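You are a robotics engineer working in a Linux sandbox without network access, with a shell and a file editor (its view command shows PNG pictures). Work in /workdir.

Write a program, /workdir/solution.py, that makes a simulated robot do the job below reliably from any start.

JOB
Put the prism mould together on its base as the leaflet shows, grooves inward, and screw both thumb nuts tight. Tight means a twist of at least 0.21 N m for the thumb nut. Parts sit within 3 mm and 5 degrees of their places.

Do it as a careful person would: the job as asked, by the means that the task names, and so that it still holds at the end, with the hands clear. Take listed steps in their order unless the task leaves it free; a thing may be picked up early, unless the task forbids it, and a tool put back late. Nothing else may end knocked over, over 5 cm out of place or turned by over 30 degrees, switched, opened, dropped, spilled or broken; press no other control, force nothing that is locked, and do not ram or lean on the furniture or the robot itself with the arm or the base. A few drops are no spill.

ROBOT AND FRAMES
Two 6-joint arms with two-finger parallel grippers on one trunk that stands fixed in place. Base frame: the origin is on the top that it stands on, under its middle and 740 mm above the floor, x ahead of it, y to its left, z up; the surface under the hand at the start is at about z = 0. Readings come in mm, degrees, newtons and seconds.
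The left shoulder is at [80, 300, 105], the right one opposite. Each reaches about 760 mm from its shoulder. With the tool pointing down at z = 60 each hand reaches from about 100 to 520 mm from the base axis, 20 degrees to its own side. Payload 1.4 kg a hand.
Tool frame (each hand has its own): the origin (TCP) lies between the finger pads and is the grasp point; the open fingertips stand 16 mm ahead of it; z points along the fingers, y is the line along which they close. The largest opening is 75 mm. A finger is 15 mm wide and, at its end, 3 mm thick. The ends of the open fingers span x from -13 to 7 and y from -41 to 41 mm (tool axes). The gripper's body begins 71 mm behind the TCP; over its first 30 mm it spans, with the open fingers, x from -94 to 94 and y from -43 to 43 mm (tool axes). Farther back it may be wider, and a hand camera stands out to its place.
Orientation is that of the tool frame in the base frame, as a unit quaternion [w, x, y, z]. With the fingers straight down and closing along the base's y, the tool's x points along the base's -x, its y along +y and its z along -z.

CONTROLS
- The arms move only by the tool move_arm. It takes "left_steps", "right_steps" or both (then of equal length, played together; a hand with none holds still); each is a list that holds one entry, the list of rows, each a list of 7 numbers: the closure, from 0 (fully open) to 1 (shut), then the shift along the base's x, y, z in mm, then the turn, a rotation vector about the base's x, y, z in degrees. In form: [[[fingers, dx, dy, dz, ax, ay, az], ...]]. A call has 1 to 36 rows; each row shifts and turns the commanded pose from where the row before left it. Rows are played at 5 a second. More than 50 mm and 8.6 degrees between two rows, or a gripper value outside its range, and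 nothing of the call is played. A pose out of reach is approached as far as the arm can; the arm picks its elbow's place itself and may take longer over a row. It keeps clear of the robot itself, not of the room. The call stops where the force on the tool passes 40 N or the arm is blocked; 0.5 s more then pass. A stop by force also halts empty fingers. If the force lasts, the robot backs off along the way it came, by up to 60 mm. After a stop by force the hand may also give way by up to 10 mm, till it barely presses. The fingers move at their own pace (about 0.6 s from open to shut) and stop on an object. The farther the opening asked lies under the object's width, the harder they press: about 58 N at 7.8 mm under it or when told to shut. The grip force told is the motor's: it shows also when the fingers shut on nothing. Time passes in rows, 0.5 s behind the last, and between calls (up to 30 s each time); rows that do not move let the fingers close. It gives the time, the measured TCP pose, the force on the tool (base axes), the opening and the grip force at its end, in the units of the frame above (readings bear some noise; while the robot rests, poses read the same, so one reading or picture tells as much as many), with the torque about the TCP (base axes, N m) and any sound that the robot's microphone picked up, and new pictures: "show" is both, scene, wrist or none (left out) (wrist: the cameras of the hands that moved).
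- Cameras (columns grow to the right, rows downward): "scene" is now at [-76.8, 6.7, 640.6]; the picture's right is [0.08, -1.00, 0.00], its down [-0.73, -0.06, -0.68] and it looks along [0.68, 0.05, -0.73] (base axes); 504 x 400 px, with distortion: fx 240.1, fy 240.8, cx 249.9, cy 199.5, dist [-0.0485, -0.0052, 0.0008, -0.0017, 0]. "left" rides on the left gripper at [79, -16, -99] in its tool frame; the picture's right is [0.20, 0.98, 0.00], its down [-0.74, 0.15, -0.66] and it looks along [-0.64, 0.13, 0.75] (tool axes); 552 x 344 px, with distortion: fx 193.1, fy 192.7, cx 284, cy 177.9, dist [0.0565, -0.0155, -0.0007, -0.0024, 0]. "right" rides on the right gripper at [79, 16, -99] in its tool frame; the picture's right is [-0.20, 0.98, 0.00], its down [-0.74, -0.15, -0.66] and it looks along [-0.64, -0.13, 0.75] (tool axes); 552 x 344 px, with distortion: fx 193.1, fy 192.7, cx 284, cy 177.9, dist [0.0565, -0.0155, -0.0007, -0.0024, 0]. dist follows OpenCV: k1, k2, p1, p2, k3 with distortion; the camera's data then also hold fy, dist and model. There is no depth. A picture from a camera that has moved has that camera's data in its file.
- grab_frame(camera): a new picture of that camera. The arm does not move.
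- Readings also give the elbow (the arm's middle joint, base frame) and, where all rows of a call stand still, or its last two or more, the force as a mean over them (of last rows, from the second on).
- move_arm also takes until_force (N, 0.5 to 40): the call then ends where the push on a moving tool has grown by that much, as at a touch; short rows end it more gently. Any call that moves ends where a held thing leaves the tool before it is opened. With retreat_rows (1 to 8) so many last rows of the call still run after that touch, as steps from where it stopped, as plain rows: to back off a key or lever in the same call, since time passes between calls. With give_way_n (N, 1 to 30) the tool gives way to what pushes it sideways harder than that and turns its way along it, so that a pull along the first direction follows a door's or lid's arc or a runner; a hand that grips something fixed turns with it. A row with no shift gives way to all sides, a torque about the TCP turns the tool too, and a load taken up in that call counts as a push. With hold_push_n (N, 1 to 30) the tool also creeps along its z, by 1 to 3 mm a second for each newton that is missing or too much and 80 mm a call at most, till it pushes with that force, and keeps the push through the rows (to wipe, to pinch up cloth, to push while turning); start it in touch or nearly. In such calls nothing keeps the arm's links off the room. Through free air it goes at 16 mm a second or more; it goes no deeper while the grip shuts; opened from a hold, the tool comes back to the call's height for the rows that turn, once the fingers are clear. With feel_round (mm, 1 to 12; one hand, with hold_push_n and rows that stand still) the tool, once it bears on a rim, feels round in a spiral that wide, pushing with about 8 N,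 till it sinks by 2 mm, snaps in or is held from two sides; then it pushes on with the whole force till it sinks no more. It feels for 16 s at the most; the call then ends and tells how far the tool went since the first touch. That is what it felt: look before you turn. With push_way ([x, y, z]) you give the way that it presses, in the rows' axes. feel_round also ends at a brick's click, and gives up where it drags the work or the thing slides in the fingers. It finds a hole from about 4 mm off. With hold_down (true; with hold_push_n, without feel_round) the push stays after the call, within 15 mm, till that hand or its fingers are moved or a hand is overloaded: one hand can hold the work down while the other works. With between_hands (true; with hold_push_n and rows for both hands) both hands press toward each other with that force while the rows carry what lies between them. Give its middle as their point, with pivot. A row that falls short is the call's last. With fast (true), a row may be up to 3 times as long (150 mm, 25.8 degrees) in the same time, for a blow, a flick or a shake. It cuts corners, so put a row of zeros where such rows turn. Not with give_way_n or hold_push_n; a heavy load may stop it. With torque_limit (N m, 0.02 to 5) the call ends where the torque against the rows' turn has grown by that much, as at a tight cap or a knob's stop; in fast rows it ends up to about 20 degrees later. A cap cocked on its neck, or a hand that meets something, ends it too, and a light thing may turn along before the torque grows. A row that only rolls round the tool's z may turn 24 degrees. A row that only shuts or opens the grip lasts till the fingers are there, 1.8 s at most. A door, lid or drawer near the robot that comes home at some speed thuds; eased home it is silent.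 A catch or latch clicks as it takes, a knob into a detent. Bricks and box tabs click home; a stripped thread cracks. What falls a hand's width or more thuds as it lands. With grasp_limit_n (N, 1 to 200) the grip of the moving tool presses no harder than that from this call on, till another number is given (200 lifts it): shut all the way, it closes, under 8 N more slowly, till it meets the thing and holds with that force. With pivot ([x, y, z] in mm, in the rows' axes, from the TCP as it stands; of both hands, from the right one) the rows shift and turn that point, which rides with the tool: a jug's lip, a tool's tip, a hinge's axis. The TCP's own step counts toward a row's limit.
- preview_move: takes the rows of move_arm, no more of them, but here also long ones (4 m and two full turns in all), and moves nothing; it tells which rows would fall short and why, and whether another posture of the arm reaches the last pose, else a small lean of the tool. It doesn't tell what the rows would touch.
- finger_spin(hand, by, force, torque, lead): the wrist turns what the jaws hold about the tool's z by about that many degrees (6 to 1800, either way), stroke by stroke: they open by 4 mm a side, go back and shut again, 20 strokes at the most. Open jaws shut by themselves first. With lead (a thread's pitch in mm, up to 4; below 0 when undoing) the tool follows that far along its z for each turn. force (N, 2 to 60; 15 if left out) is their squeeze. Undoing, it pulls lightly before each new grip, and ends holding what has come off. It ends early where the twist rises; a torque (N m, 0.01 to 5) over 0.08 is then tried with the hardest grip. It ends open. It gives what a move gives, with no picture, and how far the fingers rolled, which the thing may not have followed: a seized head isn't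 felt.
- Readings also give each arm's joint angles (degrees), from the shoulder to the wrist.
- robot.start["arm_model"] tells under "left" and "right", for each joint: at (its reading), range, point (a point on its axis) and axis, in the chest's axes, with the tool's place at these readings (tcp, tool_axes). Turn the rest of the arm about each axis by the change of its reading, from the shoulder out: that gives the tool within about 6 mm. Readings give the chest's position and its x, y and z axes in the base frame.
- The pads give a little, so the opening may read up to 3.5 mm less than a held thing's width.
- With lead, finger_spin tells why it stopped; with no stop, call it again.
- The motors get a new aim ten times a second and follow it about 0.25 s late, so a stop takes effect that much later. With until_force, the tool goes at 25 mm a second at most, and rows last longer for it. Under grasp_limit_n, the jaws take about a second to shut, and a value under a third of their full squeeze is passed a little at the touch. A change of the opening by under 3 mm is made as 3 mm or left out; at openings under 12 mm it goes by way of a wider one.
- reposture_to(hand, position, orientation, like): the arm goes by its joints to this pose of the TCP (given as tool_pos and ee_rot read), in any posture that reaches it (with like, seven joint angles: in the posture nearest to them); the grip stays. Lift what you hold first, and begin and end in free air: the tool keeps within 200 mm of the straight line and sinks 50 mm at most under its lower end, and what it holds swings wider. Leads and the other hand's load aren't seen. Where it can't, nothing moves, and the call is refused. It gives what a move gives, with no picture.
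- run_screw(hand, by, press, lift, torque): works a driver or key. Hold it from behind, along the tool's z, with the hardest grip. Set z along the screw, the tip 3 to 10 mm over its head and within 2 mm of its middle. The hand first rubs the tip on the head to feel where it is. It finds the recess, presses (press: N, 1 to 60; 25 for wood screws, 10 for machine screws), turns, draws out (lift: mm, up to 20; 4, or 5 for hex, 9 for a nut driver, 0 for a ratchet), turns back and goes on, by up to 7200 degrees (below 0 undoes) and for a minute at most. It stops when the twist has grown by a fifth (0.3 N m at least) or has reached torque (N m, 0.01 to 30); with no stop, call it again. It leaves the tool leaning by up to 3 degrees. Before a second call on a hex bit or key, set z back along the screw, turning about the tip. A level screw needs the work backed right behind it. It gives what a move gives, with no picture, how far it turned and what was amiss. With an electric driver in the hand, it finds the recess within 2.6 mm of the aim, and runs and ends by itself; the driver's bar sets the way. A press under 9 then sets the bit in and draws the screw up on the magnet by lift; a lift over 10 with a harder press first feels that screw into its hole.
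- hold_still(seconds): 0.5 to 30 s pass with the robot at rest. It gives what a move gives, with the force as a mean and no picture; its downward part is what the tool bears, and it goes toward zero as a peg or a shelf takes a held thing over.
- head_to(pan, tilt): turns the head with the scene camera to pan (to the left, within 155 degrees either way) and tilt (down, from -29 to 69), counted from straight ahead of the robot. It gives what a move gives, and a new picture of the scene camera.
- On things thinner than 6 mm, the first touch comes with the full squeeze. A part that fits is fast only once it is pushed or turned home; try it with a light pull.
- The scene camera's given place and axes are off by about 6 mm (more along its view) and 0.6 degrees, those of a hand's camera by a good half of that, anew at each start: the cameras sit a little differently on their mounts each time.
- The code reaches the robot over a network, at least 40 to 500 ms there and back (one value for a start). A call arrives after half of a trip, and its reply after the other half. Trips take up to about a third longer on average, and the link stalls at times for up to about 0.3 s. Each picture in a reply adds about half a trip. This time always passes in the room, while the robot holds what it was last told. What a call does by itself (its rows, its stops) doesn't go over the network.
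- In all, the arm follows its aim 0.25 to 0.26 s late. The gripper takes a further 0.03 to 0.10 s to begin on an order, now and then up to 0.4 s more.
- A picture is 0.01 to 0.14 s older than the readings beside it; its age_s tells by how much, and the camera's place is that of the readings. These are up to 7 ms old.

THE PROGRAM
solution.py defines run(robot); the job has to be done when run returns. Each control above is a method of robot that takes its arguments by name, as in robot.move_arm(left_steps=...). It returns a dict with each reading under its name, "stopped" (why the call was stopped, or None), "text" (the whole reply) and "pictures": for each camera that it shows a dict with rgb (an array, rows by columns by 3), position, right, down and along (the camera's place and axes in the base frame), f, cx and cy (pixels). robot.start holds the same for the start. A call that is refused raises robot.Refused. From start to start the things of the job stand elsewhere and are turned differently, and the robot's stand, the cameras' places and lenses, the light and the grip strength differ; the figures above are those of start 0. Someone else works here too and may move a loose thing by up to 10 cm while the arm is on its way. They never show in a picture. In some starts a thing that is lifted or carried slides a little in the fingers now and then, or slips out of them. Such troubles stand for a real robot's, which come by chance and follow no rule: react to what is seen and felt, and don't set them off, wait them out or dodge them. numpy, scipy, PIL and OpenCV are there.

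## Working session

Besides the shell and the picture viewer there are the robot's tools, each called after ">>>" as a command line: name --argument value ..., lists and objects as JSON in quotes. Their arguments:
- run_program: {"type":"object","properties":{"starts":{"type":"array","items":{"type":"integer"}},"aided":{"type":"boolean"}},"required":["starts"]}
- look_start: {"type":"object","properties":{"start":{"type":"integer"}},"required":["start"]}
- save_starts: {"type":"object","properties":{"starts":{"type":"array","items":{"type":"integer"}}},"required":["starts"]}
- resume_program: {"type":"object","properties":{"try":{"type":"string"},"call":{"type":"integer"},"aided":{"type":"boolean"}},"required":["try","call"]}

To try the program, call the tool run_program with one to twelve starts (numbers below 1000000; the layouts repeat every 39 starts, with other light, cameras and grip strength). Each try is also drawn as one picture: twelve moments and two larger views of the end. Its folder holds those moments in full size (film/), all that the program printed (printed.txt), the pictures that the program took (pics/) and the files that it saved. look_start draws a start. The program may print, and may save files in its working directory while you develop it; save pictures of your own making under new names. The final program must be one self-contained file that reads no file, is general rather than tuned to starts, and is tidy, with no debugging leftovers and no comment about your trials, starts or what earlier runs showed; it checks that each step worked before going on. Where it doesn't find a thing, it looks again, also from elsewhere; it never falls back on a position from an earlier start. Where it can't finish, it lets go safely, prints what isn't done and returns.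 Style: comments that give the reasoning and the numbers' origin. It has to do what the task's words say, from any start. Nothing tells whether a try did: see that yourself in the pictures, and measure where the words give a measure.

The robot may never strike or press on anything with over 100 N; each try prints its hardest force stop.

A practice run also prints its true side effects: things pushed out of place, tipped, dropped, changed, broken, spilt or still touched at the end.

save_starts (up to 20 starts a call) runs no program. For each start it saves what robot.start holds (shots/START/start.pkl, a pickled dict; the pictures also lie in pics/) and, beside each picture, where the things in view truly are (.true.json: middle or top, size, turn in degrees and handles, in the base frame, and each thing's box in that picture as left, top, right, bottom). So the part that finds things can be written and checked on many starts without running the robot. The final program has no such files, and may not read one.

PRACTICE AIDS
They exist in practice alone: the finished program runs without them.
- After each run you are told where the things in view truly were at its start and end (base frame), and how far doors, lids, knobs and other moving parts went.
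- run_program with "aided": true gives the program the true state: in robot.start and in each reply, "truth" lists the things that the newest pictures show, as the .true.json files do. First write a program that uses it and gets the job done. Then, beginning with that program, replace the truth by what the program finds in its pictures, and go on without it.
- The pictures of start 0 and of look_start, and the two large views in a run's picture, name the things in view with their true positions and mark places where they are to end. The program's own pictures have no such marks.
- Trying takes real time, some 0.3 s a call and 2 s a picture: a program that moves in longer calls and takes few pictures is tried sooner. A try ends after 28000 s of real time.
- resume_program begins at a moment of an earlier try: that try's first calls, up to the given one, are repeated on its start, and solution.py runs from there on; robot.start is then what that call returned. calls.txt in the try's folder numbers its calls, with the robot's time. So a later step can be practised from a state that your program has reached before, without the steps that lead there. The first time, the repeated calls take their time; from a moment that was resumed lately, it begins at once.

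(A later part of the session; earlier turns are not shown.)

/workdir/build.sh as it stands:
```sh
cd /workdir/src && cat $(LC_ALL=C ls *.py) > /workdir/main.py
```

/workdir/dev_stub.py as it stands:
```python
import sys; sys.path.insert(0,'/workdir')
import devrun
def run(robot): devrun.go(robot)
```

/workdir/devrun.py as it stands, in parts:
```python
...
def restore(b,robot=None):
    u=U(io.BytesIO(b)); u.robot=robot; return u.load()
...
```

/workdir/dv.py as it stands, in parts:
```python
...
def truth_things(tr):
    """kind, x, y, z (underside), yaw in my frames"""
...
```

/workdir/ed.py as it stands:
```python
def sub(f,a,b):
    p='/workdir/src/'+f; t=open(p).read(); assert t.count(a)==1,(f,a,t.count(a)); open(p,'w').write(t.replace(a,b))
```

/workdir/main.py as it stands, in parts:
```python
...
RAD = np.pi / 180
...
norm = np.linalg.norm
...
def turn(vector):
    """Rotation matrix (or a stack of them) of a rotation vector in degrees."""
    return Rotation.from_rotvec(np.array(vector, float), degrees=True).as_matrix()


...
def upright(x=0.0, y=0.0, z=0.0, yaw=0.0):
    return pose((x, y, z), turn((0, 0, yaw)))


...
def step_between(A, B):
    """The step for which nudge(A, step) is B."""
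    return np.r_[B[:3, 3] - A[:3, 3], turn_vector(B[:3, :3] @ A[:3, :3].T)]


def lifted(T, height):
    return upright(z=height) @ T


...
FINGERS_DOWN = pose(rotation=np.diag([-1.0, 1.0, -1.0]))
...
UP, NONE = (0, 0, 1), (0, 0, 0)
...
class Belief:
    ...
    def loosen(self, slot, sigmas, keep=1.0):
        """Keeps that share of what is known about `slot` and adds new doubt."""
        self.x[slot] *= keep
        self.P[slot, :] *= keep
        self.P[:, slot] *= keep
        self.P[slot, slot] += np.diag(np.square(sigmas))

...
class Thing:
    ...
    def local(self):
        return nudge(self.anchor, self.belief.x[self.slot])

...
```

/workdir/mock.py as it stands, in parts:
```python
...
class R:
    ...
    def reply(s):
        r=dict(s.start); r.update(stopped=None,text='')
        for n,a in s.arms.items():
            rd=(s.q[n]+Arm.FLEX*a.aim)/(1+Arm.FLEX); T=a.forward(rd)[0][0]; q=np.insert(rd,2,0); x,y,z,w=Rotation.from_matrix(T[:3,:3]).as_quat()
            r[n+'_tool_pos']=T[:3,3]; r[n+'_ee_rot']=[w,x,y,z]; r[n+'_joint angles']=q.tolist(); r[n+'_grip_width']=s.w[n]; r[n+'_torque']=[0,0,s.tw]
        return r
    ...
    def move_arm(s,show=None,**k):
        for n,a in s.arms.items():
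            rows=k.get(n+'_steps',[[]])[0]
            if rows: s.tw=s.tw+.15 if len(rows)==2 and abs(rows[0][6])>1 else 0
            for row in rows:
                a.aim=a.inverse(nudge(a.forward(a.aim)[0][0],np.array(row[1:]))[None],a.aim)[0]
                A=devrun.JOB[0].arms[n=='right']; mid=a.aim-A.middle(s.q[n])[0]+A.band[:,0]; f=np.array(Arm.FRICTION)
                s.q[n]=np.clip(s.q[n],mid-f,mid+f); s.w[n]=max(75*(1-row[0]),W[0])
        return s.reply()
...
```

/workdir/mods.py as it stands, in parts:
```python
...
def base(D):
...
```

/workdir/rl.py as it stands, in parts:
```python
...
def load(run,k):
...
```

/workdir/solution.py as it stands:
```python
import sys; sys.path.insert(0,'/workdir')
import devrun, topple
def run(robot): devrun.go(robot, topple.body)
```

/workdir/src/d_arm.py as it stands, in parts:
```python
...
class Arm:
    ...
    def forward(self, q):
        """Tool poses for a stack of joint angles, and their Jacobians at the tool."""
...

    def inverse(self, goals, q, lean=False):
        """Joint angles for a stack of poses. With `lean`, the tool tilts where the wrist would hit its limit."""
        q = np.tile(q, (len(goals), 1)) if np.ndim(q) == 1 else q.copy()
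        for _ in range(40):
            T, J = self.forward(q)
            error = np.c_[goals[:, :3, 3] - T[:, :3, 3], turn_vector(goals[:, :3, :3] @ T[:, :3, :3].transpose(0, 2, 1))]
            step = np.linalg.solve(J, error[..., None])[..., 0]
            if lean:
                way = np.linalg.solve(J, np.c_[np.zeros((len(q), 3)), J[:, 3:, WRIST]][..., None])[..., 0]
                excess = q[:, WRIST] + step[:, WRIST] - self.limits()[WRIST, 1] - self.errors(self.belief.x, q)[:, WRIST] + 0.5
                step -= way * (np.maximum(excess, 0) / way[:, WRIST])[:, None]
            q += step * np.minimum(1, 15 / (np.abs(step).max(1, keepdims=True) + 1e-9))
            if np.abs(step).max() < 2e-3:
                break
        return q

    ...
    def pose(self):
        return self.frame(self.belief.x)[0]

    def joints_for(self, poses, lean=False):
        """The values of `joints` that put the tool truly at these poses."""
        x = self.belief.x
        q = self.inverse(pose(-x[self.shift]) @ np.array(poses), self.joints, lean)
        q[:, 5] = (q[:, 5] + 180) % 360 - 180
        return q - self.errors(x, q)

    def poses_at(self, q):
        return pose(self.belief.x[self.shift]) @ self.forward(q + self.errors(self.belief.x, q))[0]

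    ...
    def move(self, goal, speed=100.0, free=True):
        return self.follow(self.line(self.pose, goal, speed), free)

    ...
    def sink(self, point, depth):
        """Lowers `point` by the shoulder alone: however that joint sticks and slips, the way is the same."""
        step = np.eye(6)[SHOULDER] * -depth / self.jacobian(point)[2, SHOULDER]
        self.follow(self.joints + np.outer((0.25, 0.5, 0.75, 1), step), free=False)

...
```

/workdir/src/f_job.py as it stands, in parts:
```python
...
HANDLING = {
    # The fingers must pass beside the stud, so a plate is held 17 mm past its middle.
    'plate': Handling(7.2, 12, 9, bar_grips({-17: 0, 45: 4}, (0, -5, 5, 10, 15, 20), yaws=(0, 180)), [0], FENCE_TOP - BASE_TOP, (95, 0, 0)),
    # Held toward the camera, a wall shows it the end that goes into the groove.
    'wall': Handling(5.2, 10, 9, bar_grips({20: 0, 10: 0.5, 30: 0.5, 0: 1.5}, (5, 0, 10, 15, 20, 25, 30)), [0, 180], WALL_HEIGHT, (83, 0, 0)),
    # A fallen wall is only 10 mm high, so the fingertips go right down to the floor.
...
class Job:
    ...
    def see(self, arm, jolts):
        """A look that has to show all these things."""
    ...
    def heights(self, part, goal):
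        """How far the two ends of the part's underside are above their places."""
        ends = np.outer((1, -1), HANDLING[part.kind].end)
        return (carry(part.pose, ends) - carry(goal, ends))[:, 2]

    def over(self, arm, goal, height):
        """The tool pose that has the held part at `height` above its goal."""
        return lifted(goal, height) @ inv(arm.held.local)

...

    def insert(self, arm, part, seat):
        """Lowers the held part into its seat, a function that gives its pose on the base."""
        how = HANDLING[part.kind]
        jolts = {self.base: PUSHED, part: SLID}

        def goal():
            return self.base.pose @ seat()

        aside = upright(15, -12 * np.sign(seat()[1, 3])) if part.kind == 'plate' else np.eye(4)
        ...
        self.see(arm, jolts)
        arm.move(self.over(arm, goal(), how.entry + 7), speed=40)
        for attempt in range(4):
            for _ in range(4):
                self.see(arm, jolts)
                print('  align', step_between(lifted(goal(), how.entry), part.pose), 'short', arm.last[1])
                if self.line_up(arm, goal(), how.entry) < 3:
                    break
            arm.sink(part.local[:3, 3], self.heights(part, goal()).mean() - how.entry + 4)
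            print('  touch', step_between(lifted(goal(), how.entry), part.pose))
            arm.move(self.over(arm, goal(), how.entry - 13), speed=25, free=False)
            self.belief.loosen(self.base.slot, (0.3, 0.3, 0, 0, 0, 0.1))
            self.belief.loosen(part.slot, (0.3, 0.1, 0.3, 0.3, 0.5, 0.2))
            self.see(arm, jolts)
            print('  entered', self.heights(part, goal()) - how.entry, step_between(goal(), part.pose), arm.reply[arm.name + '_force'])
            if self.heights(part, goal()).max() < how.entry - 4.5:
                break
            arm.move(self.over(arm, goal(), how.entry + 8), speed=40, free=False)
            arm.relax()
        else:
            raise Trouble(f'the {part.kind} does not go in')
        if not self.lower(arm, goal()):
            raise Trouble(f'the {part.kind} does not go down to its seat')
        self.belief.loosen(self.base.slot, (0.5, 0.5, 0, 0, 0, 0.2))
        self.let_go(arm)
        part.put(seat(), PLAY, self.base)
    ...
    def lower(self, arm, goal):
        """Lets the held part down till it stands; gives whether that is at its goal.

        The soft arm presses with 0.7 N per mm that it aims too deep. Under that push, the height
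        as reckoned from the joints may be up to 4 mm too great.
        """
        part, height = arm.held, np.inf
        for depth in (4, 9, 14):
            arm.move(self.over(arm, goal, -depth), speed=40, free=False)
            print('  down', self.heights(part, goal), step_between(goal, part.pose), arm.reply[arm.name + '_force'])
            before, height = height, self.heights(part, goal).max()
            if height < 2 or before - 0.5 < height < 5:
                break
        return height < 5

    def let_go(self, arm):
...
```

```bash
cd /workdir; python - <<'E'
from ed import sub
sub('d_arm.py','''    def inverse(self, goals, q, lean=False):
        """Joint angles for a stack of poses. With `lean`, the tool tilts where the wrist would hit its limit."""
        q = np.tile(q, (len(goals), 1)) if np.ndim(q) == 1 else q.copy()
''','''    def guess(self, goals):
        """Rough joint angles with the elbow up and the wrist not flipped, as the arm stands at the start."""
        wrist = goals[:, :3, 3] - 165 * goals[:, :3, 2] - self.points[0]     # the last two axes meet 165 mm behind the tool
        pan = np.arctan2(wrist[:, 1], wrist[:, 0]) / RAD
        rest = turn(np.outer(-pan, UP)) @ goals[:, :3, :3] @ self.home_pose[:3, :3].T
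        q = np.tile(self.home, (len(goals), 1))
        q[:, 0] += pan * self.axes[0, 2]
        q[:, 3:] += Rotation.from_matrix(rest).as_euler('YXZ', degrees=True) * self.axes[(3, 4, 5), (1, 0, 2)]
        return q

    def inverse(self, goals, lean=False):
        """Joint angles for a stack of poses. With `lean`, the tool tilts where the wrist would hit its limit."""
        q = self.guess(goals)
''')
sub('d_arm.py','self.inverse(pose(-x[self.shift]) @ np.array(poses), self.joints, lean)','self.inverse(pose(-x[self.shift]) @ np.array(poses), lean)')
E
sh build.sh; sed -i 's/\[None\],a.aim)\[0\]/[None])[0]/' mock.py; cat > t34.py <<'E'
import pickle,numpy as np,devrun,main
from main import *; from builtins import print
from dv import truth_things
np.set_printoptions(precision=1,suppress=True,linewidth=200)
for k in (18,19,20,21,22,25):
    d=pickle.load(open(f'runs/023_start3/looks/{k:03d}.pkl','rb')); print(k,[ (t['name'] if 'name' in t else t) for t in d['truth'] if 'plate' in str(t) and 0][:0],[t for t in truth_things(d['truth']) if t[0] in('plate','base')])
j=devrun.restore(d['job']); A=j.right; print(A.axes.round(2))
rng=np.random.default_rng(0); q=rng.uniform([-80,-40,35,-80,20,-115],[80,80,165,85,160,115],(3000,6)); T=A.forward(q)[0]
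ok=(T[:,2,3]>0)&(norm(T[:,:2,3]-165*T[:,:2,2]-A.points[0,:2],axis=1)>70); e=np.abs((A.inverse(T[ok])-q[ok]+180)%360-180).max(1); print(ok.sum(),(e>0.1).sum(),q[ok][e>.1][:5])
for r in (120,150,180,215,260,320,400,480):
    P=np.array([upright(60+r,-300,z)@FINGERS_DOWN for z in range(100,240,20)]); q=A.joints_for(P,True)
    print(r,'j2',q[:,1],'lean',np.arccos(-A.poses_at(q)[:,2,2])/RAD)
E
python t34.py
```

```text
18 [] [('base', 282.0, 79.0, 0.0, -2.0), ('plate', 285.0, 165.0, 10.0, -2.0), ('plate', 273.0, -7.0, 11.0, -2.0)]
19 [] [('base', 282.0, 79.0, 0.0, -2.0), ('plate', 285.0, 165.0, 10.0, -2.0), ('plate', 278.0, -7.0, 29.0, -3.0)]
20 [] [('base', 282.0, 79.0, 0.0, -2.0), ('plate', 285.0, 165.0, 10.0, -2.0), ('plate', 278.0, -7.0, 15.0, -3.0)]
21 [] [('base', 282.0, 79.0, 0.0, -2.0), ('plate', 285.0, 165.0, 10.0, -2.0), ('plate', 278.0, -6.0, 27.0, -3.0)]
22 [] [('base', 282.0, 79.0, 0.0, -2.0), ('plate', 285.0, 165.0, 10.0, -2.0), ('plate', 274.0, -7.0, 10.0, -2.0)]
25 [] [('base', 282.0, 79.0, 0.0, -2.0), ('plate', 285.0, 165.0, 10.0, -2.0), ('plate', 275.0, -6.0, 12.0, -3.0)]
[[ 0.  0.  1.]
 [-0.  1.  0.]
 [-0.  1.  0.]
 [-0.  1.  0.]
 [-1. -0.  0.]
 [-0.  0. -1.]]
1991 49 [[  72.   -36.3   43.6  -75.4  113.2  -64.3]
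 [ -68.   -36.9   63.   -57.5  131.2  -80.1]
 [ -41.9  -39.5   39.3   83.4   54.3 -105.6]
 [   8.1  -36.7   61.9   -6.1   93.3  -86.2]
 [  -8.5  -39.    42.8   32.5  116.9   17.3]]
120 j2 [-27.1 -26.9 -26.4 -33.6 -39.4 -43.3 -45. ] lean [ 0.   0.   0.   9.2 17.5 24.5 30.8]
150 j2 [-19.9 -19.9 -19.6 -21.3 -26.9 -31.2 -34.4] lean [ 0.   0.   0.   2.6 10.3 17.2 23.3]
180 j2 [-12.9 -13.1 -13.  -12.5 -17.  -21.2 -24.5] lean [ 0.   0.   0.   0.   6.2 12.6 18.5]
215 j2 [ -5.1  -5.4  -5.3  -4.9  -7.5 -11.4 -14.6] lean [ 0.   0.   0.   0.   3.8  9.6 15.1]
260 j2 [ 4.8  4.5  4.5  4.9  2.7 -0.7 -3.6] lean [ 0.   0.   0.   0.   3.3  8.4 13.3]
320 j2 [17.9 17.9 18.1 17.6 14.5 11.7  9.2] lean [ 0.   0.   0.   1.2  5.4  9.7 13.9]
400 j2 [38.1 37.2 34.3 31.7 29.2 27.  25. ] lean [ 0.   1.4  4.7  8.1 11.6 15.1 18.7]
480 j2 [53.8 51.3 49.  46.8 44.9 43.2 41.7] lean [10.1 12.7 15.4 18.3 21.3 24.4 27.6]
```

```bash
cd /workdir; python - <<'E'
import cv2,numpy as np
ims=[cv2.imread(f'runs/023_start3/looks/{k:03d}.jpg') for k in (20,22)]
cv2.imwrite('v/a.png',np.vstack(ims))
E
grep -n -A3 "plate does not go in" runs/023_start3/dev.txt | cut -c1-200; sed -n '/plate does not go in/,/placed/p' runs/023_start3/dev.txt | grep "align\|touch\|entered\|down\|choose\|held" | cut -c1-170;  sed -n "/STEP ('plate', -1)/,/entered/p" runs/023_start3/dev.txt | grep "align\|touch\|entered\|down\|choose\|held\|jolt" | head -8| cut -c1-170
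```

```text
120:Trouble: the plate does not go in
121-    [26 c119 t288 r] [ 0.4  0.6 -0.4  0.2 -0.   0.1] | P117:0.83 n77:0.80 c53:0.88
122-  down [ 0.22 -1.02] [-1.14 -2.74 -0.4  -0.37  0.25 -0.39] [-0.5, -0.2, -0.1]
123-found base [284.15  87.94  -0.  ] -2.3
  down [ 0.22 -1.02] [-1.14 -2.74 -0.4  -0.37  0.25 -0.39] [-0.5, -0.2, -0.1]
choose left plate 10 3.7820198808078493 231.18544226191875
choose right plate 12 0.38078904261409874 0.532750206375177
  held [-0.61 -0.05 -0.29  0.03 -0.26 -0.08] [-0.4, -0.3, -6.7]
  align [ 2.7   0.47  2.4   0.13  0.52 -0.27] short [ 0.36 -0.93  0.21  0.44  0.48  0.14]
  align [ 1.33  1.71 11.38  1.64 -0.17 -0.11] short [-0.03  1.16 -0.02  0.05 -0.05  0.  ]
  align [ 1.06  0.75  5.6   0.92  0.33 -0.18] short [-0.02  0.02  0.01  0.03  0.04 -0.04]
  touch [-0.62 -0.59 -1.73 -0.24  0.74  0.21]
  entered [-10.44 -10.56] [ 0.49 -0.33 -0.5  -0.06  0.04 -0.14] [3.2, 2.8, -5.9]
  down [-1.22 -0.44] [ 0.6   0.31 -0.83  0.03 -0.24 -0.1 ] [3.7, 0.3, 2.5]
choose left plate 11 0.15557102946800447 259.9910555564774
choose right plate 12 0.39778050452641767 0.5302270657460898
  held [ 1.23  0.02  0.02 -0.09  0.15  0.03] [0.1, 0.4, -6.7]
  align [ 2.62 -0.75  0.49 -0.13  0.62  0.05] short [ 0.22 -1.11  0.06  0.38  0.17  0.42]
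  align [ 0.2   0.87  3.66 -0.13 -0.19  0.05] short [0.12 0.04 0.01 0.03 0.36 0.05]
  touch [ 0.22  1.26  3.8   0.04 -0.22 -0.01]
  entered [-2.41 -8.75] [-5.21 -0.4   4.42  0.94  1.87  0.12] [3.4, 2.1, -0.5]
choose left plate 10 3.7820198808078493 231.18544226191875
```

View /workdir/v/a.png

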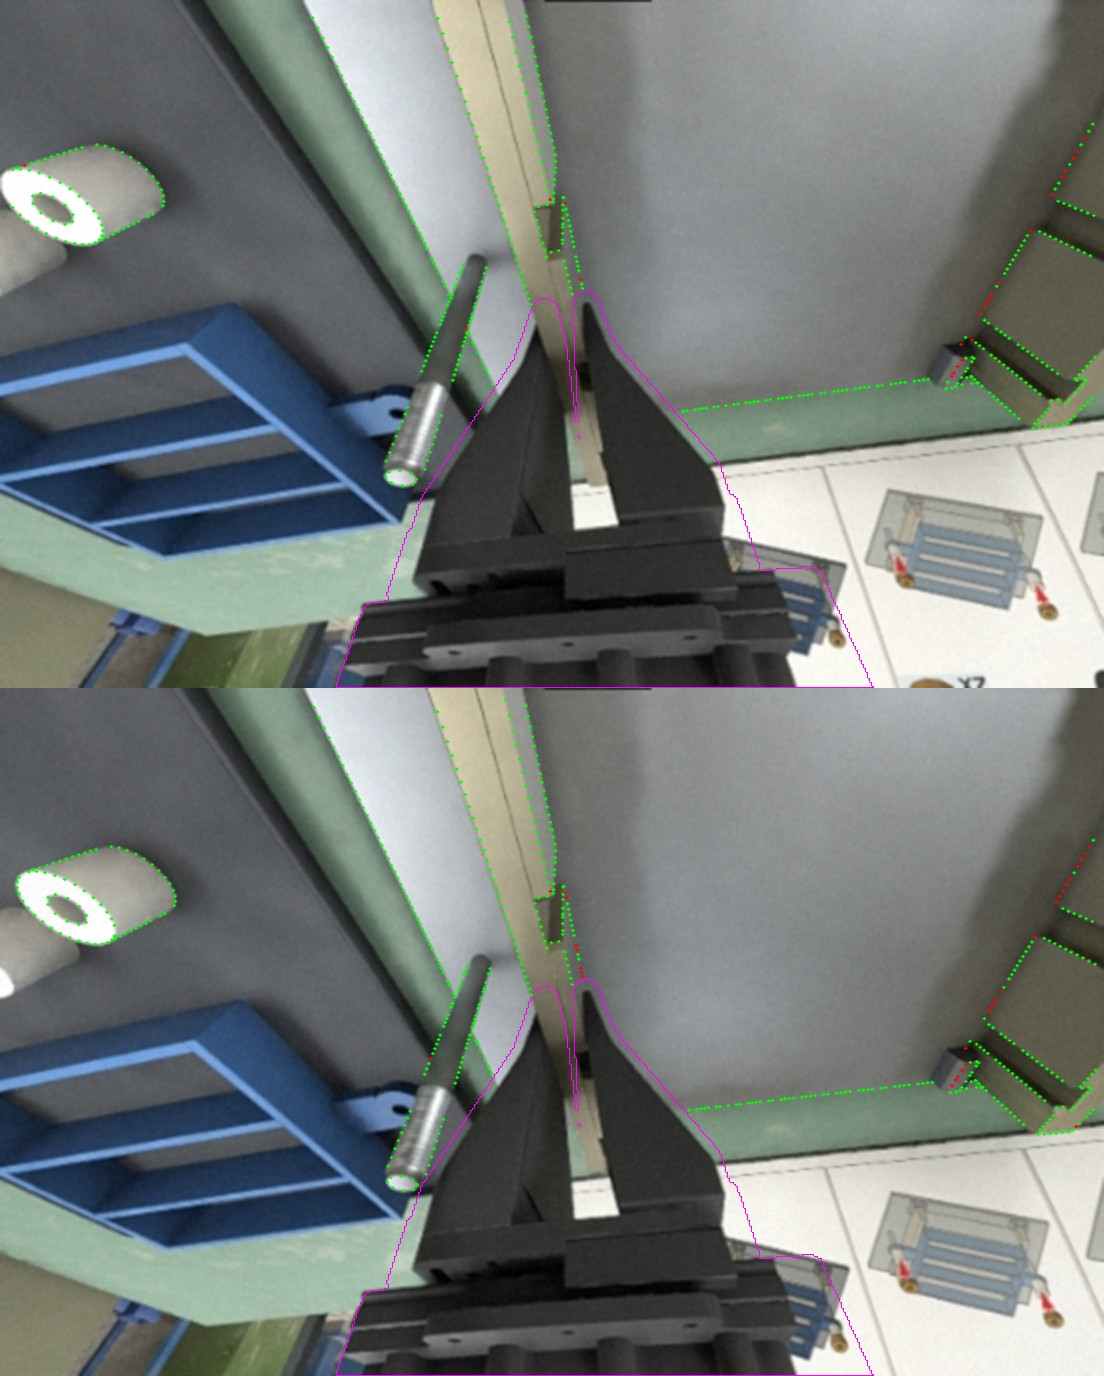

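```bash
cd /workdir; python - <<'E'
import glob,re,numpy as np,collections
D=collections.defaultdict(list)
num=lambda s:np.array(list(map(float,s.split())))
for f in sorted(glob.glob('runs/019_*/dev.txt')+glob.glob('runs/02[0-9]_start*/dev.txt')):
    for l in open(f):
        if l.startswith('STEP'): step=l.split("'")[1]
        if l.startswith('  touch'): t=num(re.findall(r'\[([^\]]*)\]',l)[0])
        if l.startswith('  entered'):
            h,e=map(num,re.findall(r'\[([^\]]*)\]',l)[:2]); D[step].append((t[2],norm(t[:2]) if 0 else np.hypot(*t[:2]),h.max()<-4.5,h.max(),*e[:2]))
for k,v in D.items():
    v=np.array(v); print(k,len(v),'fail',(v[:,2]==0).sum(),'touch z pct',np.percentile(v[:,0],(5,25,50,75,95)).round(1))
    for lo,hi in ((-99,-2),(-2,0),(0,1.5),(1.5,99)):
        s=v[(v[:,0]>=lo)&(v[:,0]<hi)]; print('    ',lo,hi,len(s),'fail',(s[:,2]==0).sum())
    print('    fails',v[v[:,2]==0][:,[0,1,3,4,5]].round(1).tolist())
E
```

```text
plate 55 fail 15 touch z pct [-3.3 -1.7  1.9  3.7  5.6]
     -99 -2 11 fail 3
     -2 0 12 fail 0
     0 1.5 3 fail 3
     1.5 99 29 fail 9
    fails [[1.1, 0.7, -3.6, -4.2, -0.2], [3.0, 0.5, -4.1, -1.0, -0.3], [4.9, 1.0, -3.8, -0.2, 0.2], [-3.3, 1.4, -3.5, -2.0, -0.0], [-3.4, 0.9, -3.9, -1.2, 0.4], [0.0, 0.3, -2.4, -3.1, -0.5], [6.4, 1.7, -4.2, 1.1, -0.2], [6.2, 1.2, -1.9, 0.0, 0.3], [3.7, 0.8, -3.2, 1.2, 0.0], [-3.8, 2.1, -2.0, -2.6, 0.4], [5.0, 1.4, -3.2, -3.5, -0.4], [3.8, 1.3, -2.4, -5.2, -0.4], [2.6, 0.5, -4.2, 0.4, -0.3], [2.0, 0.8, -4.0, -3.9, -0.5], [0.1, 0.2, -3.8, -2.7, 0.6]]
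wall 72 fail 2 touch z pct [-4.3 -3.3 -2.4 -1.3  1.3]
     -99 -2 41 fail 0
     -2 0 20 fail 1
     0 1.5 7 fail 1
     1.5 99 4 fail 0
    fails [[-0.8, 0.8, -0.8, -0.3, 0.6], [0.1, 0.7, -2.2, 0.7, 2.0]]
hopper 11 fail 0 touch z pct [-1.4 -0.9 -0.4  0.5  1.5]
     -99 -2 0 fail 0
     -2 0 6 fail 0
     0 1.5 4 fail 0
     1.5 99 1 fail 0
    fails []
collar 22 fail 0 touch z pct [-5.9 -3.8 -3.1 -2.7 -1.3]
     -99 -2 19 fail 0
     -2 0 3 fail 0
     0 1.5 0 fail 0
     1.5 99 0 fail 0
    fails []
nut 23 fail 1 touch z pct [-5.2 -4.2 -3.2 -1.2 -0.7]
     -99 -2 13 fail 0
     -2 0 10 fail 1
     0 1.5 0 fail 0
     1.5 99 0 fail 0
    fails [[-1.1, 0.2, -1.0, -0.2, 0.6]]
```

```bash
cd /workdir; python - <<'E'
from ed import sub
f='f_job.py'
sub(f,'''            arm.sink(part.local[:3, 3], self.heights(part, goal()).mean() - how.entry + 4)
            print('  touch', step_between(lifted(goal(), how.entry), part.pose))
            arm.move(self.over(arm, goal(), how.entry - 13), speed=25, free=False)
            self.belief.loosen(self.base.slot, (0.3, 0.3, 0, 0, 0, 0.1))
            self.belief.loosen(part.slot, (0.3, 0.1, 0.3, 0.3, 0.5, 0.2))
            self.see(arm, jolts)
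            print('  entered', self.heights(part, goal()) - how.entry, step_between(goal(), part.pose), arm.reply[arm.name + '_force'])
            if self.heights(part, goal()).max() < how.entry - 4.5:
                break
''','''            if self.enter(arm, goal, jolts):
                break
''')
sub(f,'''    def insert(self, arm, part, seat):''','''    def enter(self, arm, goal, jolts):
        """Lets the lined-up part into the mouth of its seat; gives whether both its ends are well inside."""
        part, entry = arm.held, HANDLING[arm.held.kind].entry
        for depth in (4, 9, 14):        # a loaded shoulder may stick
            arm.sink(part.local[:3, 3], self.heights(part, goal()).mean() - entry + depth)
            print('  touch', step_between(lifted(goal(), entry), part.pose))
            if self.heights(part, goal()).mean() < entry - 0.5:
                break
        for depth in (13, 19):
            arm.move(self.over(arm, goal(), entry - depth), speed=25, free=False)
            self.belief.loosen(self.base.slot, (0.3, 0.3, 0, 0, 0, 0.1))
            self.belief.loosen(part.slot, (0.3, 0.1, 0.3, 0.3, 0.5, 0.2))
            self.see(arm, jolts)
            print('  entered', self.heights(part, goal()) - entry, step_between(goal(), part.pose), arm.reply[arm.name + '_force'])
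            inside = entry - self.heights(part, goal()).max()
            if not 1.5 < inside < 4.5:      # the lead-in is about 1.5 mm deep; short of that it rests on the rim
                break
        return inside >= 4.5

    def insert(self, arm, part, seat):''')
sub(f,'''        return height < 5
''','''        return self.heights(part, goal).mean() < 5
''')
E
sh build.sh; python mock.py 19; grep "Trouble\|Not done\|Trace" /tmp/m/dev.txt; tail -1 /tmp/m/dev.txt; cp dev_stub.py solution.py
```

```text
real s 13.768239259719849 cpu 18.194817289
```

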